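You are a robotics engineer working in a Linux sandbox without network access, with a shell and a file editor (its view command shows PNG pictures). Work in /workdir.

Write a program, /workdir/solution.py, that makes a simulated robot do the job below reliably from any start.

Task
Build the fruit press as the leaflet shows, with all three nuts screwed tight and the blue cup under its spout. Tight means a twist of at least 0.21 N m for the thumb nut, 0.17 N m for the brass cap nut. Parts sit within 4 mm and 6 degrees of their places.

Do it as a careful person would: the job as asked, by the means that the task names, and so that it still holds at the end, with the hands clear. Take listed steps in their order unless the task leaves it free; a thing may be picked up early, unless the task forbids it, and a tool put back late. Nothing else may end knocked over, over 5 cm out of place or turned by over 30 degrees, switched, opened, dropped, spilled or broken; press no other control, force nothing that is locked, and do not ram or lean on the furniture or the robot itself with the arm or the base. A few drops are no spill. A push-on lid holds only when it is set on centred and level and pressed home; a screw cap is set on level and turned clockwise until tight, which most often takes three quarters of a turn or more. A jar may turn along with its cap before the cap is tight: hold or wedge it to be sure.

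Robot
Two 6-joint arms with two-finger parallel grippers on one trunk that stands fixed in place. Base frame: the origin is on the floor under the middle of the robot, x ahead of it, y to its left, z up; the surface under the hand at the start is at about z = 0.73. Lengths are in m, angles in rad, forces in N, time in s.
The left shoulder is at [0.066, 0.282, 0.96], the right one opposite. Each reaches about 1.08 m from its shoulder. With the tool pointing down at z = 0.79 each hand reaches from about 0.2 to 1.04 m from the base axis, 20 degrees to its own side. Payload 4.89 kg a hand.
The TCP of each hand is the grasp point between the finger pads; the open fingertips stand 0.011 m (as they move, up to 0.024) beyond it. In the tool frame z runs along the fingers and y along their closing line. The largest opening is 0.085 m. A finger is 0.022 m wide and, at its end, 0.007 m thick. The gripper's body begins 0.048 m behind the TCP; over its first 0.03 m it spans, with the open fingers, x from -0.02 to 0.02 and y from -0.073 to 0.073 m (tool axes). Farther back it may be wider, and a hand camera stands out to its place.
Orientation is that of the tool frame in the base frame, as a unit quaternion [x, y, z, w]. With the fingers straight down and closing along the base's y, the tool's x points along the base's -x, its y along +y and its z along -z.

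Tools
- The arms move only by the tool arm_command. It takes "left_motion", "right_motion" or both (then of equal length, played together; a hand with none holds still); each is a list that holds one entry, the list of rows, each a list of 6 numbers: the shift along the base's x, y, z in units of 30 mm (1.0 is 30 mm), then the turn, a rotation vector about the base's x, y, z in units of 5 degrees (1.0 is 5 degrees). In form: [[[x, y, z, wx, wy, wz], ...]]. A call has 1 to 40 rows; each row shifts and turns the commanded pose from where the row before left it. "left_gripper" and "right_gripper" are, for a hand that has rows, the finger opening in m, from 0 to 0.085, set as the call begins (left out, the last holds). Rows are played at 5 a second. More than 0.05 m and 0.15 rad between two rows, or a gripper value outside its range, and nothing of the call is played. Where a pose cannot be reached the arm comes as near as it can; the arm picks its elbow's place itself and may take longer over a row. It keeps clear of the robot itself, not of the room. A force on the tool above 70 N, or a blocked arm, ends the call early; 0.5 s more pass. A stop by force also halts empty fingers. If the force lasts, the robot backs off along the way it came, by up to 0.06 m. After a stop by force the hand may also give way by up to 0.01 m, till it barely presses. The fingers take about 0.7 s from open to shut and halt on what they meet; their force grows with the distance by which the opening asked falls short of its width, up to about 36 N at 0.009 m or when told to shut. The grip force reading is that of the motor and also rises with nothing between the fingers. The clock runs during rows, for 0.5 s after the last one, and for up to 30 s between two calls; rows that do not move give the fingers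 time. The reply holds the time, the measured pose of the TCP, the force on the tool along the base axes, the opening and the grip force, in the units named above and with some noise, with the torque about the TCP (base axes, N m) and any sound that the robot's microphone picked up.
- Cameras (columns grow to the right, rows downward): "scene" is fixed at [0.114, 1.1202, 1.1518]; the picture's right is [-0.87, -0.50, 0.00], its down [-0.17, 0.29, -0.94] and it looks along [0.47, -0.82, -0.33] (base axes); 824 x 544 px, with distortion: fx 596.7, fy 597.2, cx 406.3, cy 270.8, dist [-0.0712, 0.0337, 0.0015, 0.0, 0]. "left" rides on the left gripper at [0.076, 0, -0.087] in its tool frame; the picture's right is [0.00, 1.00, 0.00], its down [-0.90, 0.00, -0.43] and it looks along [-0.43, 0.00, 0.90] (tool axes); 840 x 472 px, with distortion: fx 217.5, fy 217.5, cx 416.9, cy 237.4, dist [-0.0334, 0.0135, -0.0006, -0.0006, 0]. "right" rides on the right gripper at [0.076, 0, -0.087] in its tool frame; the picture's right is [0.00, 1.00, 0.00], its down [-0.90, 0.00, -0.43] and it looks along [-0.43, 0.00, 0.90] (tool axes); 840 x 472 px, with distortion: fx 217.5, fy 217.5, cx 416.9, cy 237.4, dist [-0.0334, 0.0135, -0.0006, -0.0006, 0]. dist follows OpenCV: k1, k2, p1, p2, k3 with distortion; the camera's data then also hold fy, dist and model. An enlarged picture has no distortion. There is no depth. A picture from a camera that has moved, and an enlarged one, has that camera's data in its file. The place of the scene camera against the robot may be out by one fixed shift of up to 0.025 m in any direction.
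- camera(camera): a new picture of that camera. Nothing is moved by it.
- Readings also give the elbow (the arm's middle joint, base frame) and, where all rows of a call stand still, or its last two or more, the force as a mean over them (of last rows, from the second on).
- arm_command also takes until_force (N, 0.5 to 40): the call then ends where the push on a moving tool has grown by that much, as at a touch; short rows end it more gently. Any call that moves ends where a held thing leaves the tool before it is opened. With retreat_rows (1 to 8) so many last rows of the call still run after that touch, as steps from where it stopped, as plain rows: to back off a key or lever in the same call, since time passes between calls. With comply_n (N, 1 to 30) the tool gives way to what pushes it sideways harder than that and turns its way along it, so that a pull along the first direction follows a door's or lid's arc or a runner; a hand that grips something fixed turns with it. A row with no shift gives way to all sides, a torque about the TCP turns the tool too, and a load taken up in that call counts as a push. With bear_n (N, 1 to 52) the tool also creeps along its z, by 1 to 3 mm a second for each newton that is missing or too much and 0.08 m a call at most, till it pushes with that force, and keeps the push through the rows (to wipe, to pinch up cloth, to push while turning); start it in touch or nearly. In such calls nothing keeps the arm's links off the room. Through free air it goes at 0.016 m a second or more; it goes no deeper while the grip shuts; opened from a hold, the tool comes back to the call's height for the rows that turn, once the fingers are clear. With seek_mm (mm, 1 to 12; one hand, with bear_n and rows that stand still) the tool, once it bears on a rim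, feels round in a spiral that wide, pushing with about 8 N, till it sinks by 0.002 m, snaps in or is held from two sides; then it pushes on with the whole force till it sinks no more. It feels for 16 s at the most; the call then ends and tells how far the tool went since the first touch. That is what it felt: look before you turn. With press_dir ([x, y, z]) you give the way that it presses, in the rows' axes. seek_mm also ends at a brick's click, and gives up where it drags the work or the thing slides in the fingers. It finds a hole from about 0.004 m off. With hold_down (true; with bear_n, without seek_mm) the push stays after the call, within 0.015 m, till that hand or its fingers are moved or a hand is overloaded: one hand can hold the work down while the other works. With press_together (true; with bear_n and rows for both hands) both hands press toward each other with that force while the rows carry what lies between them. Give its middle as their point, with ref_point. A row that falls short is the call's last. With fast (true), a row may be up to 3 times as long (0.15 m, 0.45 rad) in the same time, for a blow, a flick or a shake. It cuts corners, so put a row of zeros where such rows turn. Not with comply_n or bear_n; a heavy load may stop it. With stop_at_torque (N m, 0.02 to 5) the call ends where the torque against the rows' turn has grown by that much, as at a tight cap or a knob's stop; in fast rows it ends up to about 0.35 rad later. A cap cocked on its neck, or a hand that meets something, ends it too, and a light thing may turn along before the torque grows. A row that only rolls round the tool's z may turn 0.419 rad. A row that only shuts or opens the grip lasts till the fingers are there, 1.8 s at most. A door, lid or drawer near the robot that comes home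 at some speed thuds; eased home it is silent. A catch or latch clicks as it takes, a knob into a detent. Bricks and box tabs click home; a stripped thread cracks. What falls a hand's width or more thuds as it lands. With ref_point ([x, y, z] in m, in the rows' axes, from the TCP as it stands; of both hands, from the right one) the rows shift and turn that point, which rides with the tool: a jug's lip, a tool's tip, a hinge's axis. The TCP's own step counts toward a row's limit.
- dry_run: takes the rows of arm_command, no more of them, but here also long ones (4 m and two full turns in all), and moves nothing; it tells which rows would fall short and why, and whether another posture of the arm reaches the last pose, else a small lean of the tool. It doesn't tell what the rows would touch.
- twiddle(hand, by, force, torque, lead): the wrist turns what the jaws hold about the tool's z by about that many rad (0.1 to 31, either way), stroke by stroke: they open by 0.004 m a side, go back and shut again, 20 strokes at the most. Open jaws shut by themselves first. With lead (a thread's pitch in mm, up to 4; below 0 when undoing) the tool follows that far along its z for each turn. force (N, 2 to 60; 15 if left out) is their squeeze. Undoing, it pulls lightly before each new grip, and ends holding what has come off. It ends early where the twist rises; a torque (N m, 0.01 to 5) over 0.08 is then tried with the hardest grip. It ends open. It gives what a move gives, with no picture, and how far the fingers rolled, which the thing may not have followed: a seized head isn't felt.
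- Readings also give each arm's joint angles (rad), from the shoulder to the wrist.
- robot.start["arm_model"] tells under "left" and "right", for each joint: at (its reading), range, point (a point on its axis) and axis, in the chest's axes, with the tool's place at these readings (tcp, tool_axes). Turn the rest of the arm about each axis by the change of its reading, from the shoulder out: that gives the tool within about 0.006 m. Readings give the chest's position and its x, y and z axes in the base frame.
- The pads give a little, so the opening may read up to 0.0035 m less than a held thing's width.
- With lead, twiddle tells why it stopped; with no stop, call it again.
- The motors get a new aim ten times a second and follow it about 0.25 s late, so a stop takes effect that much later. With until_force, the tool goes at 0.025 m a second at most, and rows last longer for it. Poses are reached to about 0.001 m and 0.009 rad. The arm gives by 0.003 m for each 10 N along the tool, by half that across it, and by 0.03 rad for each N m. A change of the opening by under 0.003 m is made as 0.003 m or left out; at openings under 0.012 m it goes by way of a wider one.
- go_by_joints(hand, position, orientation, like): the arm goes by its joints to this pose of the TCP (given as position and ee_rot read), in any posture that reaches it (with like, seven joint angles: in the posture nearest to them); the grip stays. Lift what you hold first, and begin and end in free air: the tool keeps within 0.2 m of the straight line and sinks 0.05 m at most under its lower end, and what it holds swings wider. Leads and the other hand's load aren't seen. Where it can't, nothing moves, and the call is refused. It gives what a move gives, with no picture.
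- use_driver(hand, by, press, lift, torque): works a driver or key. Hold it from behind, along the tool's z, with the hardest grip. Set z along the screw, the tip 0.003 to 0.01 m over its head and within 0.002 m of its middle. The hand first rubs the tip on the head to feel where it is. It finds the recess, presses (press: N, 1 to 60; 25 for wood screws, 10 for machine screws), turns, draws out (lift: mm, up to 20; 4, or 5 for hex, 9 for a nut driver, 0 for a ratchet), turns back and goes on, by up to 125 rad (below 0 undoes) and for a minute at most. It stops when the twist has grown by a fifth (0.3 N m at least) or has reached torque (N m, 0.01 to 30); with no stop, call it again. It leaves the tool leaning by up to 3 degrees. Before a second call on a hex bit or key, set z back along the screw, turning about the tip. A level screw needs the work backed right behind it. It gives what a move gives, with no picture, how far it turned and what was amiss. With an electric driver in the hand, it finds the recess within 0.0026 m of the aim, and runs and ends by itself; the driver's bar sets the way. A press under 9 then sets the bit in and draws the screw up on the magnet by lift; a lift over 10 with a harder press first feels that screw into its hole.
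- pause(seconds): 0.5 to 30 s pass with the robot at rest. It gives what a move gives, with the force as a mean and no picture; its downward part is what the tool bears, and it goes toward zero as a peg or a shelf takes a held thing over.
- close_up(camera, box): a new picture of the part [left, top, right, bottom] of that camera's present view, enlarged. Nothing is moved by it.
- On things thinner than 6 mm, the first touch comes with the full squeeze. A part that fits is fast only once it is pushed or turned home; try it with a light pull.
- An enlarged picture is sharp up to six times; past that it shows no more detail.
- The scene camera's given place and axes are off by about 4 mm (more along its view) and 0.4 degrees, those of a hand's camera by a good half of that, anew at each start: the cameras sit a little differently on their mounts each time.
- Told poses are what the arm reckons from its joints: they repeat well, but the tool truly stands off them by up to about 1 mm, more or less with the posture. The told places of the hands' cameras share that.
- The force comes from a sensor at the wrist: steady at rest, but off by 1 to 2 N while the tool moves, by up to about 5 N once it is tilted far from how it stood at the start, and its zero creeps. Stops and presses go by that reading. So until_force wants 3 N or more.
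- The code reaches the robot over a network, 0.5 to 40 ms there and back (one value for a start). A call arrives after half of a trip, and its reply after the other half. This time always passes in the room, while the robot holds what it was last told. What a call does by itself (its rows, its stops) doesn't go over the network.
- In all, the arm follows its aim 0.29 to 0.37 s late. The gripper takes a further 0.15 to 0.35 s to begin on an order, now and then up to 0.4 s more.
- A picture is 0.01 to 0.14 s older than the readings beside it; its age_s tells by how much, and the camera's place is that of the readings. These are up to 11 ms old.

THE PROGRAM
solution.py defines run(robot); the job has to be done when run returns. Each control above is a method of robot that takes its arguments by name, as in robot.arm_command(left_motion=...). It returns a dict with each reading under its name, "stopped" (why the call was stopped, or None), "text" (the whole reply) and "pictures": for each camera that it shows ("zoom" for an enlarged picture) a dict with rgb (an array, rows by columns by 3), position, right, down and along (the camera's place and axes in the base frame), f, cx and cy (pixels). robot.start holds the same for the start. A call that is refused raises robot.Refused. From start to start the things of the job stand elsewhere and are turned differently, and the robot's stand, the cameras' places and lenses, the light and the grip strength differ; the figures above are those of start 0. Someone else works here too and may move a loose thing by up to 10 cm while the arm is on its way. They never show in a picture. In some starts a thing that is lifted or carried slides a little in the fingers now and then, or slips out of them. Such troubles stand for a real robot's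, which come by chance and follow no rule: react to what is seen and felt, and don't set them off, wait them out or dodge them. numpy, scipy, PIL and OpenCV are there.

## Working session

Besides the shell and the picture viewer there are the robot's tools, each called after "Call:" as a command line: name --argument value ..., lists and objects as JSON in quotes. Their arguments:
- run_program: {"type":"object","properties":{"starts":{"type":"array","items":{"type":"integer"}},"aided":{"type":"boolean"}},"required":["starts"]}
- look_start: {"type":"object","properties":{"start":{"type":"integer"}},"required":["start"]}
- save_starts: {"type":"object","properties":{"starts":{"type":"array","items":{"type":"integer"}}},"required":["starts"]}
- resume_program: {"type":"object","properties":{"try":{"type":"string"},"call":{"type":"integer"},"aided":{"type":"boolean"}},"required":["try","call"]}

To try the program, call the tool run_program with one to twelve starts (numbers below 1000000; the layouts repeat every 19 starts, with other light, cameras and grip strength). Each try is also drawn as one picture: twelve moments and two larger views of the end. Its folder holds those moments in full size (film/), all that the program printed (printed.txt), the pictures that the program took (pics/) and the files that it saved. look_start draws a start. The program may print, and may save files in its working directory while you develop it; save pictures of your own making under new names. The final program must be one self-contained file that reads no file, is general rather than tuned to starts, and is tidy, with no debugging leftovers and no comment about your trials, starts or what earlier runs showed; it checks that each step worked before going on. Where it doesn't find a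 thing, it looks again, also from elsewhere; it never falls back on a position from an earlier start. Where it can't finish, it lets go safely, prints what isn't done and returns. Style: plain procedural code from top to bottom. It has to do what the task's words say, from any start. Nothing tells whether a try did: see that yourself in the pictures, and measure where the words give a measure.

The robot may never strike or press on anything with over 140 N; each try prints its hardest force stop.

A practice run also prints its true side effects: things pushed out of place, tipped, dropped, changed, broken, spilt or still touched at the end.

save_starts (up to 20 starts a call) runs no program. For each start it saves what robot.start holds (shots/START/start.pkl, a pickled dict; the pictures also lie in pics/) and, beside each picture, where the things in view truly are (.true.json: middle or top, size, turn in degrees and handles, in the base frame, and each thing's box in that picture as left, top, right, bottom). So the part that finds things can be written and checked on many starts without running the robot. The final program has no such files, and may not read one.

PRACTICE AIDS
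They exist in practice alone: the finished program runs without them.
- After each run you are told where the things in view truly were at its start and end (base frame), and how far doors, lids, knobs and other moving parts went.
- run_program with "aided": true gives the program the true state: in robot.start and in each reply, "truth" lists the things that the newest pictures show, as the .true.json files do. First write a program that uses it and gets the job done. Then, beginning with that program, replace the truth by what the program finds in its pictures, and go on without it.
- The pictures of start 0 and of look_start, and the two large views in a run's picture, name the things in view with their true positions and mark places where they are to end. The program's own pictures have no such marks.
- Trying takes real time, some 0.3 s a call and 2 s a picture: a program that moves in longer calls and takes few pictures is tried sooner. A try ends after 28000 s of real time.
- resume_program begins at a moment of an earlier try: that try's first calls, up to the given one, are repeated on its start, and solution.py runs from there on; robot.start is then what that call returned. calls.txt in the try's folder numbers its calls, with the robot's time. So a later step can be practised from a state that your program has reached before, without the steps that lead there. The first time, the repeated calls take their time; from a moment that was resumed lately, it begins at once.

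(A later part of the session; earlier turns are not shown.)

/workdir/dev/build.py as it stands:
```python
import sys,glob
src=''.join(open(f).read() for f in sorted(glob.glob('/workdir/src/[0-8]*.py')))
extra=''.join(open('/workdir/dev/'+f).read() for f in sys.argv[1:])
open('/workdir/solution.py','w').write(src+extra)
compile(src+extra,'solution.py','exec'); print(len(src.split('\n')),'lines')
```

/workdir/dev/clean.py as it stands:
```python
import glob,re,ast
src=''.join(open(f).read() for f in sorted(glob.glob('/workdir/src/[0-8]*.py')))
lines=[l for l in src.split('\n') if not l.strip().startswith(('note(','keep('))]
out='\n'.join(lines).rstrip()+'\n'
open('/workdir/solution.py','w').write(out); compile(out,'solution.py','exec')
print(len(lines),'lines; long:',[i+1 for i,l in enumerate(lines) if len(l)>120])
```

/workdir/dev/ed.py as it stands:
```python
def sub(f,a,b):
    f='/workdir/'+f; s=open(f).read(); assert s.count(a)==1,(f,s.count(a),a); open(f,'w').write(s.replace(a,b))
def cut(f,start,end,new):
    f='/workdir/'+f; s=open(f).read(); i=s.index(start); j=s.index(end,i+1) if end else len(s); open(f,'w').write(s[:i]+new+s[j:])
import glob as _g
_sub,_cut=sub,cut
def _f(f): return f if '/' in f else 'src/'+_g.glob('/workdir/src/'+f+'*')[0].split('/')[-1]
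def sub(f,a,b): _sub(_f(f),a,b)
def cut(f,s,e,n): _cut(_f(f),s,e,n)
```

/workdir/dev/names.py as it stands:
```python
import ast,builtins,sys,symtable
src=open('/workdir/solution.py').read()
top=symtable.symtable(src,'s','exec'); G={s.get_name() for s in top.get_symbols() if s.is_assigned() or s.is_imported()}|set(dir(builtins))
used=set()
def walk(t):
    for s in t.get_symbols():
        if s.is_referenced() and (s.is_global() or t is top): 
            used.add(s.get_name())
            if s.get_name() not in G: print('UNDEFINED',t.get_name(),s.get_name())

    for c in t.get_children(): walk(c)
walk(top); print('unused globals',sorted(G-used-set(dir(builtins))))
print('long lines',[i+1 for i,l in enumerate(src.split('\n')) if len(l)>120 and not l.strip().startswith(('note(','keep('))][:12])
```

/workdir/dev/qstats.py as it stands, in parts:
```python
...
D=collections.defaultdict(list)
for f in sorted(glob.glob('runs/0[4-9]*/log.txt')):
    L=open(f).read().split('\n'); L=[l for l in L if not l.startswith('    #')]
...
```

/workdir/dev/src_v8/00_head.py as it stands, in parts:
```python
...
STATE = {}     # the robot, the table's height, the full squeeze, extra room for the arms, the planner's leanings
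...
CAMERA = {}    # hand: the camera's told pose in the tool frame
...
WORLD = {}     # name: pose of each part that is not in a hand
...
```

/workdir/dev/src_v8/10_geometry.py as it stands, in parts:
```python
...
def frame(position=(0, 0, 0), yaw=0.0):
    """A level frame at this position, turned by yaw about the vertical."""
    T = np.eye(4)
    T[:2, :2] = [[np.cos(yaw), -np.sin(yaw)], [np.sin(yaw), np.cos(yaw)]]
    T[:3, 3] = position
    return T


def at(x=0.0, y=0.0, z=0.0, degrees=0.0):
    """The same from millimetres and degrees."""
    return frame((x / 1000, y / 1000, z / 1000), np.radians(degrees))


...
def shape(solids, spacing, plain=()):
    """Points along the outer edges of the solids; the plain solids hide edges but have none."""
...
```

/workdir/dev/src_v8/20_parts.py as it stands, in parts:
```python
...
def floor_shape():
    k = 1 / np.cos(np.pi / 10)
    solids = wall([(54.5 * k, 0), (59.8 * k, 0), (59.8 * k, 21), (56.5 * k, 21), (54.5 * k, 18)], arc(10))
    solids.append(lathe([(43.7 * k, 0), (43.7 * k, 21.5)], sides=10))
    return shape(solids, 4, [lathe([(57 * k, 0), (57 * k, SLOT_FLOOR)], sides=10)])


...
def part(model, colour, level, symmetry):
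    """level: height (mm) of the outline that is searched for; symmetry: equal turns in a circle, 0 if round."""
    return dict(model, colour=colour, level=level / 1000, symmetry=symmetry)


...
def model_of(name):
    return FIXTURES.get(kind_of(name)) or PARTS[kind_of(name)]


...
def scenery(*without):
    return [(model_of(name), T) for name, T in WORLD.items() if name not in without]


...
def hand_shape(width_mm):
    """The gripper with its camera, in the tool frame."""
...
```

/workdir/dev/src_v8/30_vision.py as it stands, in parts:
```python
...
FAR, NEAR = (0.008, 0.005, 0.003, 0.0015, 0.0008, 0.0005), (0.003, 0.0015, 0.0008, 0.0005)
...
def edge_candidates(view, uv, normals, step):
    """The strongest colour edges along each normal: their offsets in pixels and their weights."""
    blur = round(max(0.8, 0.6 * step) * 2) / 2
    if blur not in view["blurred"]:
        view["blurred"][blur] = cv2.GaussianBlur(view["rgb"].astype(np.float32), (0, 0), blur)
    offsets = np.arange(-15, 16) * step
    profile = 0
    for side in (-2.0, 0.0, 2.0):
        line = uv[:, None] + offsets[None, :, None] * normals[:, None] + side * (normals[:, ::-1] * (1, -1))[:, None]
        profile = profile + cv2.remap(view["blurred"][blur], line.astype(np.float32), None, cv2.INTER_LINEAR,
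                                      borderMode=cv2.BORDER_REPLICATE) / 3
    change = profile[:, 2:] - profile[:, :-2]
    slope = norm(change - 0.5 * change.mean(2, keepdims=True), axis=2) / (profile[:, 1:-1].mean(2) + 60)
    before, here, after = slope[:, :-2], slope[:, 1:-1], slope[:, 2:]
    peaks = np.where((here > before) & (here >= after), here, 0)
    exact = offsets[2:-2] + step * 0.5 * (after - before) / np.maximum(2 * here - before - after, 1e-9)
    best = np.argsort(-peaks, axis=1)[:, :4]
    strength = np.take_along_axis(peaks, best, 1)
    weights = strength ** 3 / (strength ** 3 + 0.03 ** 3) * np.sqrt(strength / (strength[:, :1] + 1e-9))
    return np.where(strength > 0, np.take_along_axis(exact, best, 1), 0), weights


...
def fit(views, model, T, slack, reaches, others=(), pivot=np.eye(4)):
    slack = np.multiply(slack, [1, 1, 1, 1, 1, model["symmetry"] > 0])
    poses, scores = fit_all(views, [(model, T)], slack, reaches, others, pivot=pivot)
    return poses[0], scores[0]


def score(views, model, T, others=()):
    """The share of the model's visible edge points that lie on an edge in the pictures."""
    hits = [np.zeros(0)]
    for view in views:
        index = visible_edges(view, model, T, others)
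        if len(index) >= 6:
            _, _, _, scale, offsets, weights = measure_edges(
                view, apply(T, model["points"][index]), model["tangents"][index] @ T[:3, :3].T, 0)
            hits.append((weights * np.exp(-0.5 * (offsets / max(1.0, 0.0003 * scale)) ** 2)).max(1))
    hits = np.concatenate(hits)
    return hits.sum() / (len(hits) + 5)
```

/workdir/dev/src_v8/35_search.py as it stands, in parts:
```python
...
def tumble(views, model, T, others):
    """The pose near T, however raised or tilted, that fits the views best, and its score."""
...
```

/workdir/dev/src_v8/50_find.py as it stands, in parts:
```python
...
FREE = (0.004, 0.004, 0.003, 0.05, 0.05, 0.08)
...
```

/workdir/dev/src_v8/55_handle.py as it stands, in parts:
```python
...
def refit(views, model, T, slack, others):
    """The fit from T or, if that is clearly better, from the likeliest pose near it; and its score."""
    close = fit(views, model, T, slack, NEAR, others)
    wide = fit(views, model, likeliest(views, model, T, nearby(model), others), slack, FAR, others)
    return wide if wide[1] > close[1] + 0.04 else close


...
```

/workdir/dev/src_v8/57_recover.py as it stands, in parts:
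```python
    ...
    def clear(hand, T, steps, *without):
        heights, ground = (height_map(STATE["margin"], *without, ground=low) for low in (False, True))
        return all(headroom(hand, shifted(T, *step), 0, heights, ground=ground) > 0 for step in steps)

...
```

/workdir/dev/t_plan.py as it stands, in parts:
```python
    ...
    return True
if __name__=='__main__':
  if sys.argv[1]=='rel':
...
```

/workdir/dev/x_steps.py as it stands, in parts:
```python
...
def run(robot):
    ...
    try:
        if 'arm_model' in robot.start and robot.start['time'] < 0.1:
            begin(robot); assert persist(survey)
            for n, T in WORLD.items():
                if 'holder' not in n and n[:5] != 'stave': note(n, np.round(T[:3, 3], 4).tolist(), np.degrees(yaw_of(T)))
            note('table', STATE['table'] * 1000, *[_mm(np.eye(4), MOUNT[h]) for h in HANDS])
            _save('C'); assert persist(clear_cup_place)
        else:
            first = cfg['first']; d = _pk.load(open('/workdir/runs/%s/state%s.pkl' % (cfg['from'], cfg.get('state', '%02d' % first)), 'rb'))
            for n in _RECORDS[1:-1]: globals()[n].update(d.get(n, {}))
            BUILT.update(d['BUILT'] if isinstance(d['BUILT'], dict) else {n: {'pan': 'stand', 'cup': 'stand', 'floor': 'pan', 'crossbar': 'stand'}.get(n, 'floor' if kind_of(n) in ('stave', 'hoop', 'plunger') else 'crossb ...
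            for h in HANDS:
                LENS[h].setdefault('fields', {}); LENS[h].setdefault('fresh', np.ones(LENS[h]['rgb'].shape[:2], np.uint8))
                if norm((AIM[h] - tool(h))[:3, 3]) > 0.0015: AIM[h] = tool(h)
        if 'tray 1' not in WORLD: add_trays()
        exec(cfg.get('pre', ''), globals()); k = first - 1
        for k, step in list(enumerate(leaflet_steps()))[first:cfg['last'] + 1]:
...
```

```bash
cd /workdir; cat dev/t_lean2.py; cat runs/068_start127/pics/$(ls runs/068_start127/pics | grep zoom.json | sort -V | tail -1); cat dev/draw.py; sed -n 1,200p src/20_parts.py
```

```text
import glob, json, pickle, re, sys
exec(''.join(open(f).read() for f in sorted(glob.glob('/workdir/src/[0-8]*.py'))))
note = keep = lambda *a, **k: None
def load(run, n):
    j = json.load(open('%s/pics/%03d_zoom.json' % (run, n))); rgb = cv2.imread('%s/pics/%03d_zoom.png' % (run, n))[..., ::-1].copy()
    told = frame(j['position']); told[:3, :3] = Rotation.from_matrix(np.c_[j['right'], j['down'], j['along']]).as_matrix()
    return dict(j, rgb=rgb, told=told, hand='left', blurred={}, fields={}, fingers=[], fresh=np.ones(rgb.shape[:2], np.uint8))
for run in sorted(glob.glob('/workdir/runs/065_start*')):
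    d = pickle.load(open(run + '/state14.pkl', 'rb'))
    for n in ('MOUNT', 'WORLD', 'BALANCE', 'BUILT'): globals()[n].clear(); globals()[n].update(d[n])
    STATE.update(d['STATE'])
    n = int(sorted(glob.glob(run + '/ov/*slots*'))[1].split('/')[-1][:4])
    k = sum('close_up' in l for l in open(run + '/calls.txt') if l.split()[0].isdigit() and int(l.split()[0]) <= n)
    view = load(run, int(sorted(glob.glob(run + '/pics/*_zoom.png'))[k - 1].split('/')[-1][:3]))
    print(np.round(view['position'], 3), end=' ')
    out = []
    for place in places_of('stave'):
        vals = [score([view], PARTS['stave'], place @ at(y=y) @ twist((0, 0, 0, lean, 0, 0)), [(PARTS['hoop'], WORLD['hoop'])]) for y in (-0.7, 0, 0.7, 1.4) for lean in np.arange(0.044, 0.12, 0.008)]
        up = [score([view], PARTS['stave'], place @ at(y=y) @ twist((0, 0, 0, lean, 0, 0)), [(PARTS['hoop'], WORLD['hoop'])]) for y in (0, 0.7, 1.4) for lean in np.arange(-0.03, 0.035, 0.01)]
        out.append('%.2f/%.2f(%.3f)' % (max(vals), max(up), np.arange(0.044, 0.12, 0.008)[np.argmax(vals) % 10]))
    print(run[-3:], *out)
{"position": [0.4239, 0.4049, 0.9884], "right": [-0.1363, 0.9649, -0.2242], "down": [0.8744, 0.2235, 0.4308], "along": [0.4658, -0.1374, -0.8742], "f": 701.0, "cx": 768.1, "cy": 314.9, "age_s": 0.041}def overlay(v,things,others=(),sc=1,gain=0.7,crop=True):
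    im=np.clip(255*(v['rgb'][:,:,::-1]/255.)**gain,0,255).astype(np.uint8)
    im=cv2.resize(im,None,fx=sc,fy=sc,interpolation=cv2.INTER_CUBIC); al=[np.zeros((0,2))]
    for k,(m,T) in enumerate(things):
        idx=visible_edges(v,m,T,list(others)+things[:k]+things[k+1:])
        uv=(pixels(v,camera_of(v),apply(T,m['points'][idx]))+0.5)*sc-0.5; al.append(uv)
        for u in uv: cv2.circle(im,(int(u[0]*8),int(u[1]*8)),7,(0,255,0),-1,cv2.LINE_AA,3)
    al=np.vstack(al)
    if crop and len(al):
        a=np.maximum(al.min(0)-20,0).astype(int); b=(al.max(0)+20).astype(int); im=im[a[1]:b[1],a[0]:b[0]]
    return im
def sidecut(v,T,half,z0,z1,res=1e-4,gain=0.7):
    c=camera_of(v); d=T[:3,3]-c[:3,3]; e=np.array([-d[1],d[0],0]); e/=norm(e)
    U,V=np.meshgrid(np.arange(-half,half+1e-9,res),np.arange(z1,z0-1e-9,-res))
    P=T[:3,3]+U[...,None]*e+V[...,None]*np.array([0,0,1.])
    m=pixels(v,c,P).astype(np.float32)
    im=cv2.remap(v['rgb'][:,:,::-1],m,None,cv2.INTER_CUBIC)
    return np.clip(255*(im/255.)**gain,0,255).astype(np.uint8)

# ---------------------------------------------------------------- the parts

POST_X, POST_TOP, STUD_TOP, PLATE_TOP, UNDERSIDE = 106, 200, 232, 70, 59.6
PAN_FLOOR, SLOT_FLOOR, SLOT_RADIUS, FLOOR_TOP, HOOP_SEAT = 4, 5, 48.6, 21, 77
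CUP_OUT = 125
RACK = [(x, y) for y in (-35, 35) for x in range(-112, 113, 56)]
TRAY_TOP = 0.005
STAVE = np.vstack([block(-12, 12, -4.5, 4.5, 2.2, 85.8), block(-10.9, 10.9, -3.4, 3.4, 0, 88)])


def arc(count, start=0, end=360):
    return np.linspace(start, end, count + 1)


def ring_wall(angles):
    return wall([(78.8, PLATE_TOP), (86.2, PLATE_TOP), (86.2, 80), (81.2, 80), (78.8, 77)], angles)


def stand_shape():
    solids = [np.vstack([rod(29.3, UNDERSIDE, PLATE_TOP - 0.7, x, y, 24)
                         for x in (-98.3, 98.3) for y in (-60.3, 60.3)])]
    solids += ring_wall(arc(28, -79.2, 259.2))
    for x in (-POST_X, POST_X):
        solids += [rod(12, PLATE_TOP, 77.7, x), rod(8, 77.7, POST_TOP, x), rod(3.9, POST_TOP, 226.5, x, sides=16),
                   lathe([(3.2, 226.5), (3.2, STUD_TOP - 1), (2.2, STUD_TOP)], x, sides=16)]
    return shape(solids, 5, [rod(13, 0, UNDERSIDE - 2, x, y, 12) for x in (-100.5, 100.5) for y in (-65.5, 65.5)])


def tray_shape():
    section = np.array([(r, 0, z) for r in (12, 15) for z in (0, 9)], float)
    bends = ((145, 161, 0), (-145, 161, 0), (-145, -161, 0), (145, -161, 0))
    sections = [turned(section, 90 * k + a) + bend for k, bend in enumerate(bends) for a in (0, 45, 90)]
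    return shape([np.vstack(pair) for pair in zip(sections, np.roll(sections, 1, 0))], 6,
                 [block(-155, 155, -171, 171, 0, 1000 * TRAY_TOP)])


def pan_shape():
    solids = wall([(72.8, 0), (77.8, 0), (77.8, 22.3), (75.2, 22.3), (72.8, 19.2)], arc(28, -80.1, 260.1))
    solids += [block(x - 1.35, x + 1.35, -119.6, -73.2, 0, 16) for x in (-10.95, 10.95)]
    section = ((60.6, PAN_FLOOR), (66, PAN_FLOOR), (66, 12.3), (63, 12.3), (60.6, 8))
    lug = [(x, y, z) for x in (-12, 12) for y, z in section]
    solids += [turned(lug, 72 * k) for k in range(5)]
    return shape(solids, 4, [rod(72.5, 0, PAN_FLOOR), block(-9.6, 9.6, -119.6, -70, 0, PAN_FLOOR)])


def floor_shape():
    k = 1 / np.cos(np.pi / 10)
    solids = wall([(54.5 * k, 0), (59.8 * k, 0), (59.8 * k, 21), (56.5 * k, 21), (54.5 * k, 18)], arc(10))
    solids.append(lathe([(43.7 * k, 0), (43.7 * k, 21.5)], sides=10))
    return shape(solids, 4, [lathe([(57 * k, 0), (57 * k, SLOT_FLOOR)], sides=10)])


def bar_shape():
    solids = [block(-96, 96, -9, 9, 2, 17.6), rod(17.9, 0, 28), rod(7.2, 28, 68.5, sides=24), rod(11, 68.5, 72.5),
              lathe([(7.5, 72.5), (7.5, 86.3), (5.3, 88.2)], sides=4), rod(2.8, 88.2, 100, sides=16)]
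    for x in (-POST_X, POST_X):
        solids += tube(4.6, 13.9, 0, 20.3, arc(24), x)
    return shape(solids, 3)


def wheel_shape():
    ball = lathe([(4.1, 0), (8, 4.4), (8, 11.6), (4.1, 16)], 50, sides=12)
    spoke = rod(4.4, 14, 44, sides=12)[:, ::-1] + (0, 0, 8)
    return shape(tube(8.25, 18.8, 0, 16, arc(4)) + [turned(s, 90 * k) for k in range(4) for s in (ball, spoke)], 3)


def part(model, colour, level, symmetry):
    """level: height (mm) of the outline that is searched for; symmetry: equal turns in a circle, 0 if round."""
    return dict(model, colour=colour, level=level / 1000, symmetry=symmetry)


PARTS = {
    "stand": part(stand_shape(), "red", PLATE_TOP, 2),
    "tray": part(tray_shape(), "grey", 9, 2),
    "cup": part(shape(wall([(25, 0), (28.9, 54), (25.7, 54), (22, 0)], arc(36)), 4, [rod(23, 0, 3)]), "blue", 54, 0),
    "pan": part(pan_shape(), "grey", 19.5, 1),
    "floor": part(floor_shape(), "dark", 21, 10),
    "stave": part(shape([STAVE], 2), "wood", 88, 2),
    "rack": part(shape([STAVE + (x, y, 0) for x, y in RACK], 3,
                       [block(x - 15.5, x + 15.5, y - 8, y + 8, 0, 22) for x, y in RACK]), "wood", 88, 2),
    "hoop": part(shape(wall([(60.6, 0), (61.4, 0), (61.4, 20), (45.5, 20), (45.5, 16)], arc(48)), 4), "grey", 20, 0),
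    "plunger": part(shape([rod(42.5, 0, 16), lathe([(16, 16), (16, 88), (14, 90)]), rod(11.9, 90, 91)], 4),
                    "wood", 16, 0),
    "crossbar": part(bar_shape(), "red", 19, 2),
    "thumb nut": part(shape([lathe([(14.7, 6.3), (14.7, 19), (13.1, 21)]), rod(9, 0, 6.3), rod(4, -0.1, 1)], 2),
                      "dark", 18, 0),
    "handwheel": part(wheel_shape(), "red or dark", 14, 4),
    "cap nut": part(shape([lathe([(12.2, 0), (12.2, 16.1), (8.55, 20.3)]), rod(3, -0.1, 1)], 2), "brass", 17, 0),
}
# kind: the tilts (degrees) at which a fallen part can come to lie; at the first it lies on its side
FALLS = {"cup": (86, 180), "stave": (90, 60, 30), "hoop": (180,), "plunger": (110, 180), "crossbar": (95,),
         "thumb nut": (90, 43, 180), "cap nut": (90, 131, 180)}
RING_BACK = shape(ring_wall(arc(4, 66, 114)), 2)
RING_BACK = dict(RING_BACK, **{key: RING_BACK[key][np.abs(RING_BACK["points"][:, 0]) < 0.012]
                               for key in ("points", "tangents", "n1", "n2")})
FIXTURES = {"holder": shape([np.vstack([rod(4, 0, 22, x, y, 8) for x in (-11.5, 11.5) for y in (-4, 4)])], 4),
            "leaflet": shape([], 1, [block(0.37 * z, 200, -240, 240, 0, z + 15) for z in range(0, 280, 15)])}


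def kind_of(name):
    return name.rstrip(" 0123456789")


def model_of(name):
    return FIXTURES.get(kind_of(name)) or PARTS[kind_of(name)]


def corners_of(name, T):
    return apply(T, model_of(name)["corners"])


def resting(name, tilt):
    """The part's poses on a level top at this tilt (degrees), each in a level frame under its middle."""
    rests = []
    for spin in (0, 90) if kind_of(name) == "stave" and tilt else (0,):
        T = twist((0, 0, 0, np.radians(tilt), 0, 0)) @ at(degrees=spin)
        low, high = (limit(corners_of(name, T), axis=0) for limit in (np.min, np.max))
        rests.append(frame(-np.r_[(low + high)[:2] / 2, low[2]]) @ T)
    return rests


def rests_of(name):
    return [np.eye(4)] + [T for tilt in FALLS.get(kind_of(name), ()) for T in resting(name, tilt)]


def scenery(*without):
    return [(model_of(name), T) for name, T in WORLD.items() if name not in without]


def fingertip(width):
    """How far the fingertips stand beyond the TCP at this opening."""
    return np.sqrt(0.05715 ** 2 - (width / 2 - 0.0052) ** 2) - 0.0330


@lru_cache(None)
def hand_shape(width_mm):
    """The gripper with its camera, in the tool frame."""
    half, tip = width_mm / 2, fingertip(width_mm / 1000) * 1000
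    elbow = 64 + half * 0.28
    finger = [block(-11, 11, half, half + 7, tip - 38, tip), block(-8.5, 8.5, half + 6, half + 13, tip - 42, tip - 6),
              np.vstack([block(-19, 19, half, half + 29, tip - 52, tip - 41), block(-19, 19, 5, elbow, -98, tip - 85)])]
    body = np.vstack([block(-19, 19, -18, 18, -60, -48), block(-19, 19, -42, 42, -105, -78)])
    return shape([], 1, finger + [f * (1, -1, 1) for f in finger] + [body, rod(39, -200, -97, sides=12),
                                                                   block(-54, -30, -25, 25, -128, -81)])


CAMERA_BODY = shape([], 1, [block(59, 100, -25, 25, -118, -78)])
```

```bash
cd /workdir; cat > dev/t_dark.py <<'E'
import glob, json, pickle, re, sys
src=''.join(open(f).read() for f in sorted(glob.glob('/workdir/dev/src_v8/[0-8]*.py')))
src=src.replace("mean(2) + 60)","mean(2) + GLOOM[0])")
exec(src)
GLOOM=[60]
note = keep = lambda *a, **k: None
def load(run, f, hand, width):
    j = json.load(open(f[:-3]+'json')); rgb = cv2.imread(f)[..., ::-1].copy()
    told = frame(j['position']); told[:3, :3] = Rotation.from_matrix(np.c_[j['right'], j['down'], j['along']]).as_matrix()
    return dict(j, rgb=rgb, told=told, hand=hand, blurred={}, fields={}, fingers=[(hand_shape(width), told@inv(CAMERA[hand]))], fresh=np.ones(rgb.shape[:2], np.uint8))
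def state(run,k):
    d = pickle.load(open(run + '/state%s.pkl'%k, 'rb'))
    for n in ('MOUNT', 'WORLD', 'BALANCE', 'BUILT','CAMERA','HOME'): globals()[n].clear(); globals()[n].update(d[n])
    STATE.update(d['STATE']); return d
def views_at(run,n,width):
    k = sum('close_up' in l for l in open(run + '/calls.txt') if l.split()[0].isdigit() and int(l.split()[0]) <= n)
    P=sorted(glob.glob(run + '/pics/*_zoom.png'),key=lambda f:int(f.split('/')[-1].split('_')[0]))
    hand='left'
    for l in open(run+'/log.txt'):
        m=re.match(r'    #(\d+) \S+ \S+ (\w) ',l)
        if m and int(m[1])<=n: hand={'l':'left','r':'right'}[m[2]]
    return [load(run,f,hand,width) for f in P[k-2:k]]
def calls(run,tag): return sorted({int(f.split('/')[-1][:4]) for f in glob.glob(run+'/ov/*_'+tag+'*')})
GS=(60,35,20,10)
def sc(views,model,T,others):
    out=[]
    for g in GS: GLOOM[0]=g; out.append(score(views,model,T,others))
    GLOOM[0]=60; return out
def job(run):
    R={}
    state(run,'03'); m=model_of('floor'); c=calls(run,'mfloor'); up=WORLD['floor']
    v=views_at(run,c[-1],11); o=scenery('floor')
    R['up']=sc(v,m,refit(v,m,up,FREE,o)[0],o)
    R['up wrong']=np.max([sc(v,m,fit(v,m,up@at(x,y,0,a),FREE,NEAR,o)[0],o) for x,y,a in ((0,0,18),(11,0,9),(-11,0,18),(0,11,18),(0,-11,9),(20,10,0))],axis=0)
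    v=views_at(run,calls(run,'mpan')[-1],16)
    R['up absent']=np.max([sc(v,m,T,o) for T in (refit(v,m,up,FREE,o)[0],tumble(v,m,up,o))],axis=0)
    state(run,'02'); low=WORLD['floor']; o=scenery('floor'); v=views_at(run,c[0],11)
    R['low']=sc(v,m,refit(v,m,low,FREE,o)[0],o)
    R['low wrong']=np.max([sc(v,m,refit(v,m,low@at(x,y,0,a),FREE,o)[0],o) for x,y,a in ((30,0,18),(0,30,9),(-30,0,18),(0,-30,18),(50,-40,9),(-30,40,0))],axis=0)
    try:
        state(run,'16'); c=calls(run,'mthumb'); f=sorted(glob.glob(run+'/ov/*_mthumb*'))[0]; name='thumb nut '+f.split('nut')[1][0]
        m=model_of(name); o=scenery(name); v=views_at(run,c[0],44); T=WORLD[name]
        R['nut']=sc(v,m,refit(v,m,T,FREE,o)[0],o)
        R['nut wrong']=np.max([sc(v,m,refit(v,m,T@at(x,y),FREE,o)[0],o) for x,y in ((20,0),(0,20),(-20,0),(0,-20),(30,-30),(-30,30))],axis=0)
    except FileNotFoundError: pass
    return R
if __name__=='__main__':
    from multiprocessing import Pool
    runs=sorted(glob.glob('/workdir/runs/065_start*'))+['/workdir/runs/068_start127']
    Rs=Pool(4).map(job,runs)
    for key in ('up','up wrong','up absent','low','low wrong','nut','nut wrong'):
        A=np.array([R[key] for R in Rs if key in R]); print(key)
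        for g,a in zip(GS,A.T): print('   ',g,' '.join('%.2f'%x for x in a))
E
nproc; time OMP_NUM_THREADS=1 python dev/t_dark.py
```

```text
2multiprocessing.pool.RemoteTraceback: 
"""
Traceback (most recent call last):
  File "/workdir/dev/t_dark.py", line 36, in job
    R['up absent']=np.max([sc(v,m,T,o) for T in (refit(v,m,up,FREE,o)[0],tumble(v,m,up,o))],axis=0)
                           ~~^^^^^^^^^
  File "/workdir/dev/t_dark.py", line 27, in sc
    for g in GS: GLOOM[0]=g; out.append(score(views,model,T,others))
                                        ~~~~~^^^^^^^^^^^^^^^^^^^^^^
  File "<string>", line 490, in score
  File "<string>", line 370, in visible_edges
  File "<string>", line 68, in apply
TypeError: tuple indices must be integers or slices, not tuple
"""

The above exception was the direct cause of the following exception:

Traceback (most recent call last):
  File "/workdir/dev/t_dark.py", line 50, in <module>
    Rs=Pool(4).map(job,runs)
TypeError: tuple indices must be integers or slices, not tuple

real	0m15.050s
user	0m27.784s
sys	0m0.766s
```

```bash
cd /workdir; sed -i 's/tumble(v,m,up,o))/tumble(v,m,up,o)[0])/; s/Pool(4)/Pool(2)/' dev/t_dark.py; time OMP_NUM_THREADS=1 python dev/t_dark.py
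```

```text
up
    60 0.51 0.46 0.49 0.42 0.48 0.43 0.46 0.44 0.50 0.39 0.45 0.46 0.36
    35 0.54 0.49 0.51 0.46 0.51 0.46 0.49 0.46 0.52 0.43 0.48 0.49 0.40
    20 0.56 0.50 0.52 0.48 0.53 0.48 0.50 0.47 0.53 0.45 0.49 0.50 0.42
    10 0.57 0.50 0.53 0.49 0.54 0.49 0.51 0.48 0.53 0.46 0.50 0.51 0.43
up wrong
    60 0.23 0.20 0.22 0.20 0.23 0.22 0.20 0.23 0.25 0.22 0.21 0.21 0.19
    35 0.25 0.23 0.24 0.22 0.25 0.25 0.22 0.25 0.27 0.25 0.24 0.23 0.22
    20 0.27 0.24 0.25 0.24 0.26 0.27 0.24 0.26 0.28 0.27 0.25 0.25 0.24
    10 0.28 0.25 0.26 0.25 0.27 0.29 0.25 0.28 0.29 0.29 0.27 0.26 0.27
up absent
    60 0.17 0.19 0.20 0.16 0.16 0.17 0.19 0.17 0.19 0.18 0.19 0.16 0.17
    35 0.18 0.20 0.21 0.17 0.17 0.19 0.20 0.18 0.20 0.19 0.20 0.17 0.18
    20 0.19 0.20 0.22 0.18 0.18 0.20 0.20 0.18 0.21 0.19 0.21 0.18 0.19
    10 0.20 0.20 0.23 0.19 0.19 0.21 0.21 0.19 0.22 0.20 0.21 0.19 0.20
low
    60 0.50 0.49 0.49 0.45 0.49 0.41 0.45 0.48 0.49 0.44 0.51 0.53 0.37
    35 0.53 0.51 0.52 0.48 0.50 0.44 0.48 0.50 0.52 0.47 0.55 0.55 0.40
    20 0.54 0.53 0.53 0.50 0.51 0.45 0.50 0.51 0.54 0.50 0.57 0.56 0.41
    10 0.55 0.53 0.54 0.51 0.51 0.45 0.51 0.52 0.55 0.51 0.58 0.56 0.42
low wrong
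    60 0.18 0.17 0.17 0.15 0.19 0.18 0.15 0.16 0.18 0.18 0.20 0.21 0.14
    35 0.20 0.19 0.19 0.17 0.21 0.20 0.18 0.18 0.20 0.20 0.23 0.23 0.16
    20 0.22 0.21 0.20 0.19 0.22 0.22 0.20 0.20 0.21 0.22 0.26 0.25 0.19
    10 0.24 0.23 0.22 0.21 0.23 0.24 0.22 0.21 0.22 0.24 0.28 0.26 0.22
nut
    60 0.51 0.56 0.49 0.49 0.47 0.49 0.49 0.49 0.49 0.48 0.46 0.51
    35 0.54 0.59 0.52 0.53 0.50 0.54 0.52 0.51 0.52 0.52 0.50 0.55
    20 0.55 0.61 0.54 0.55 0.52 0.57 0.55 0.52 0.55 0.54 0.54 0.57
    10 0.57 0.63 0.56 0.57 0.54 0.59 0.57 0.53 0.57 0.56 0.57 0.58
nut wrong
    60 0.51 0.55 0.50 0.49 0.48 0.49 0.49 0.49 0.49 0.48 0.46 0.51
    35 0.54 0.59 0.53 0.53 0.51 0.54 0.52 0.51 0.52 0.52 0.50 0.54
    20 0.55 0.61 0.55 0.55 0.53 0.57 0.55 0.52 0.55 0.54 0.54 0.57
    10 0.57 0.63 0.56 0.57 0.54 0.59 0.57 0.53 0.57 0.56 0.57 0.58
real	0m35.867s
user	1m6.016s
sys	0m1.092s
```

```bash
cd /workdir; cat > /tmp/e.py <<'E'
import sys; sys.path.insert(0,'/workdir/dev')
from ed import *
sub('20_parts','''def part(model, colour, level, symmetry):
    """level: height (mm) of the outline that is searched for; symmetry: equal turns in a circle, 0 if round."""
    return dict(model, colour=colour, level=level / 1000, symmetry=symmetry)''','''def part(model, colour, level, symmetry, faint=0.0):
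    """level: height (mm) of the outline that is searched for; symmetry: equal turns in a circle, 0 if round;
    faint: the share of its edges that lie black on black."""
    return dict(model, colour=colour, level=level / 1000, symmetry=symmetry, faint=faint)''')
sub('20_parts','part(floor_shape(), "dark", 21, 10)','part(floor_shape(), "dark", 21, 10, 0.2)')
sub('30_vision','return hits.sum() / (len(hits) + 5)','return hits.sum() / (len(hits) + 5) / (1 - model.get("faint", 0))')
E
python /tmp/e.py; diff -r src dev/src_v8; echo '{"first":0,"last":19,"from":"","limit":5400}' > dev/cfg.json; python dev/build.py hooks.py x_steps.py
```

```text
diff -r src/20_parts.py dev/src_v8/20_parts.py
68,71c68,70
< def part(model, colour, level, symmetry, faint=0.0):
<     """level: height (mm) of the outline that is searched for; symmetry: equal turns in a circle, 0 if round;
<     faint: the share of its edges that lie black on black."""
<     return dict(model, colour=colour, level=level / 1000, symmetry=symmetry, faint=faint)
---
> def part(model, colour, level, symmetry):
>     """level: height (mm) of the outline that is searched for; symmetry: equal turns in a circle, 0 if round."""
>     return dict(model, colour=colour, level=level / 1000, symmetry=symmetry)
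79c78
<     "floor": part(floor_shape(), "dark", 21, 10, 0.2),
---
>     "floor": part(floor_shape(), "dark", 21, 10),
diff -r src/30_vision.py dev/src_v8/30_vision.py
169c169
<     return hits.sum() / (len(hits) + 5) / (1 - model.get("faint", 0))
---
>     return hits.sum() / (len(hits) + 5)
2053 lines
```

Call:
run_program --starts '[127]'

```text
start 127: the program ran to its end; ended at 1432 s after 581 calls; force stops 0; side effects: none; picture: runs/069_start127/film.png
truly, at the start (base frame, m): fruit press stand middle [0.523, 0.27, 0.846], turned -170.0 degrees; tasting cup middle [0.404, 0.473, 0.762], turned -89.0 degrees; juice pan middle [0.597, 0.66, 0.746], turned -89.0 degrees; basket floor middle [0.427, 0.676, 0.745], turned -89.0 degrees; wooden stave middle [0.419, 0.0, 0.779], turned -90.0 degrees; wooden stave middle [0.419, -0.056, 0.779], turned -90.0 degrees; wooden stave middle [0.419, -0.112, 0.779], turned -90.0 degrees; wooden stave middle [0.419, -0.168, 0.779], turned -90.0 degrees; wooden stave middle [0.419, -0.224, 0.779], turned -90.0 degrees; wooden stave middle [0.489, 0.001, 0.779], turned -90.0 degrees; wooden stave middle [0.489, -0.055, 0.779], turned -90.0 degrees; wooden stave middle [0.489, -0.111, 0.779], turned -90.0 degrees; wooden stave middle [0.489, -0.167, 0.779], turned -90.0 degrees; wooden stave middle [0.489, -0.223, 0.779], turned -90.0 degrees; basket hoop middle [0.503, 0.502, 0.745], turned -89.0 degrees; press plunger middle [0.65, 0.509, 0.78], turned -95.0 degrees
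truly, at the end (base frame, m): fruit press stand middle [0.523, 0.27, 0.846], turned -170.0 degrees; tasting cup middle [0.502, 0.393, 0.757], turned -20.0 degrees; juice pan middle [0.52, 0.291, 0.811], turned -171.0 degrees; basket floor middle [0.523, 0.27, 0.814], turned -135.0 degrees; wooden stave middle [0.531, 0.221, 0.853], turned 9.0 degrees; wooden stave middle [0.502, 0.227, 0.853], turned -27.0 degrees; wooden stave middle [0.573, 0.262, 0.853], turned 81.0 degrees; wooden stave middle [0.474, 0.278, 0.853], turned 83.0 degrees; wooden stave middle [0.488, 0.305, 0.853], turned 46.0 degrees; wooden stave middle [0.559, 0.235, 0.853], turned 45.0 degrees; wooden stave middle [0.479, 0.247, 0.853], turned -62.0 degrees; wooden stave middle [0.568, 0.293, 0.853], turned -63.0 degrees; wooden stave middle [0.546, 0.315, 0.853], turned -27.0 degrees; wooden stave middle [0.515, 0.32, 0.853], turned 9.0 degrees; basket hoop middle [0.524, 0.271, 0.891], turned -110.0 degrees; press plunger middle [0.524, 0.27, 0.87], turned -116.0 degrees
```

```bash
cd /workdir; cp dev/solution_clean_v8.py solution.py; grep -v "^    #" runs/069_start127/log.txt | grep "measured\|support\|SETBACK\|DONE\|nut \(True\|False\)\|  cup\|slot\|leans" | sed 's/\[.*\]//' | tr -s ' ' | tr '\n' ';' | cut -c1-3500; echo; grep "twi" runs/069_start127/log.txt | cut -c1-420
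```

```text
 measured cup 0.82 z 5.48; measured cup 0.78 z 0.22; measured pan 0.56 z 5.13; support stand 0.58; measured pan 0.59 z 70.04; measured floor 0.45 z 5.88; support pan 0.59; measured floor 0.45 z 74.67; measured stave 9 0.83 z 5.54; support floor 0.52; measured stave 9 0.66 z 79.75; measured stave 8 0.81 z 4.82; support floor 0.5; measured stave 8 0.7 z 79.93; measured stave 4 0.83 z 5.32; support floor 0.53; support floor 0.53; measured stave 4 0.78 z 79.82; measured stave 3 0.79 z 5.73; support floor 0.57; measured stave 3 0.8 z 80.4; measured stave 3 0.81 z 80.09; measured stave 7 0.83 z 6.23; support floor 0.52; measured stave 7 0.82 z 79.54; measured stave 2 0.77 z 5.49; support floor 0.6; measured stave 2 0.77 z 79.56; measured stave 6 0.79 z 4.92; support floor 0.54; measured stave 6 0.72 z 79.4; measured stave 1 0.77 z 5.96; support floor 0.63; measured stave 1 0.69 z 80.54; measured stave 5 0.78 z 5.73; support floor 0.66; measured stave 5 0.78 z 80.08; measured stave 0 0.78 z 5.58; support floor 0.66; measured stave 0 0.76 z 80.08; slot 1.0; slot 1.0; slot 1.0; slot 1.0; slot 1.0; slot 1.0; slot 1.0; slot 1.0; slot 1.0; slot 1.0; measured hoop 0.57 z 5.36; support stand 0.63; measured hoop 0.72 z 153.43; measured hoop 0.71 z 151.72; measured hoop 0.72 z 151.52; measured hoop 0.73 z 151.55; slot 1.0; leans 0.44; slot 1.0; leans 0.28; slot 1.0; leans 0.39; slot 1.0; leans 0.15; slot 1.0; leans 0.24; slot 1.0; leans 0.26; slot 1.0; leans 0.19; slot 1.0; leans 0.2; slot 1.0; leans 0.14; slot 1.0; leans 0.2; measured plunger 0.52 z 5.11; support stand 0.64; measured plunger 0.58 z 95.66; measured hoop 0.68 z 152.0; measured hoop 0.74 z 151.61; measured hoop 0.72 z 151.66; measured hoop 0.65 z 151.74; measured crossbar 0.6 z 4.09; support stand 0.67; measured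 crossbar 0.54 z 200.03; measured thumb nut 1 0.46 z 4.29; support crossbar 0.6; measured thumb nut 1 0.54 z 219.89; nut True ; measured thumb nut 0 0.51 z 2.03; support crossbar 0.64; measured thumb nut 0 0.59 z 220.2; nut True ; measured handwheel 0.73 z 4.63; support crossbar 0.61; measured handwheel 0.72 z 271.78; measured cap nut 0.55 z 5.43; support crossbar 0.56; measured cap nut 0.59 z 287.68; nut True ; cup 0.79;DONE True;

    #502 866s twi l n=0 {'hand': 'left', 'by': np.float64(31.0), 'force': 25, 'torque': 0.3, 'lead': 1.25} [0.6261, 0.2867, 0.984] F [1.1, -0.2, -0.5] w 0.0439 0.0  fingers rolled: 18.326 strokes: 7
    #503 932s twi l n=0 {'hand': 'left', 'by': np.float64(31.0), 'force': 25, 'torque': 0.3, 'lead': 1.25} [0.6257, 0.2868, 0.9829] F [0.9, 0.1, 0.0] w 0.0439 0.0  fingers rolled: 15.708 strokes: 6
    #504 969s twi l n=0 {'hand': 'left', 'by': np.float64(31.0), 'force': 25, 'torque': 0.3, 'lead': 1.25} [0.6266, 0.2872, 0.9825] F [1.1, -0.3, -0.1] w 0.0432 0.1 the twist at the wrist rose to the torque asked for fingers rolled: 3.508 strokes: 4 stopped: the twist at the wrist rose to the torque asked for
    #527 1074s twi r n=0 {'hand': 'right', 'by': np.float64(31.0), 'force': 25, 'torque': 0.3, 'lead': 1.25} [0.4177, 0.2523, 0.9832] F [0.0, -0.3, 1.0] w 0.0454 0.1  fingers rolled: 18.326 strokes: 7
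    #528 1140s twi r n=0 {'hand': 'right', 'by': np.float64(31.0), 'force': 25, 'torque': 0.3, 'lead': 1.25} [0.4179, 0.2522, 0.9797] F [0.3, -0.5, 0.4] w 0.0454 0.0  fingers rolled: 15.708 strokes: 6
    #529 1180s twi r n=0 {'hand': 'right', 'by': np.float64(31.0), 'force': 25, 'torque': 0.3, 'lead': 1.25} [0.418, 0.2523, 0.9793] F [0.7, -0.6, 0.8] w 0.0454 0.1 the twist at the wrist rose to the torque asked for fingers rolled: 4.398 strokes: 4 stopped: the twist at the wrist rose to the torque asked for
    #570 1314s twi l n=0 {'hand': 'left', 'by': np.float64(31.0), 'force': 25, 'torque': 0.25, 'lead': 1.0} [0.5214, 0.2696, 1.049] F [1.9, 0.2, 0.7] w 0.0382 0.1  fingers rolled: 18.326 strokes: 7
    #571 1380s twi l n=0 {'hand': 'left', 'by': np.float64(31.0), 'force': 25, 'torque': 0.25, 'lead': 1.0} [0.5215, 0.2696, 1.0476] F [1.2, 0.0, 0.3] w 0.0385 0.0  fingers rolled: 15.708 strokes: 6
    #572 1418s twi l n=0 {'hand': 'left', 'by': np.float64(31.0), 'force': 25, 'torque': 0.25, 'lead': 1.0} [0.5222, 0.2697, 1.0468] F [2.0, -0.3, 0.4] w 0.0364 0.1 the twist at the wrist rose to the torque asked for fingers rolled: 4.294 strokes: 4 stopped: the twist at the wrist rose to the torque asked for
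```

```bash
cd /workdir; python dev/clean.py; python dev/names.py; cp solution.py dev/solution_clean_v9.py; rm -rf dev/src_v9; cp -r src dev/src_v9; diff solution.py dev/solution_clean_v8.py; grep -n "note(\|keep(\|_N\[\|_mm(\|_tb\.\|open(\|truth" solution.py; awk 'length>120' solution.py | wc -l; df -h /workdir | tail -1
```

```text
2026 lines; long: []
unused globals ['run']
long lines []
246,249c246,248
< def part(model, colour, level, symmetry, faint=0.0):
<     """level: height (mm) of the outline that is searched for; symmetry: equal turns in a circle, 0 if round;
<     faint: the share of its edges that lie black on black."""
<     return dict(model, colour=colour, level=level / 1000, symmetry=symmetry, faint=faint)
---
> def part(model, colour, level, symmetry):
>     """level: height (mm) of the outline that is searched for; symmetry: equal turns in a circle, 0 if round."""
>     return dict(model, colour=colour, level=level / 1000, symmetry=symmetry)
257c256
<     "floor": part(floor_shape(), "dark", 21, 10, 0.2),
---
>     "floor": part(floor_shape(), "dark", 21, 10),
497c496
<     return hits.sum() / (len(hits) + 5) / (1 - model.get("faint", 0))
---
>     return hits.sum() / (len(hits) + 5)
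0
/dev/vda        252G   19G   63G  24% /
```

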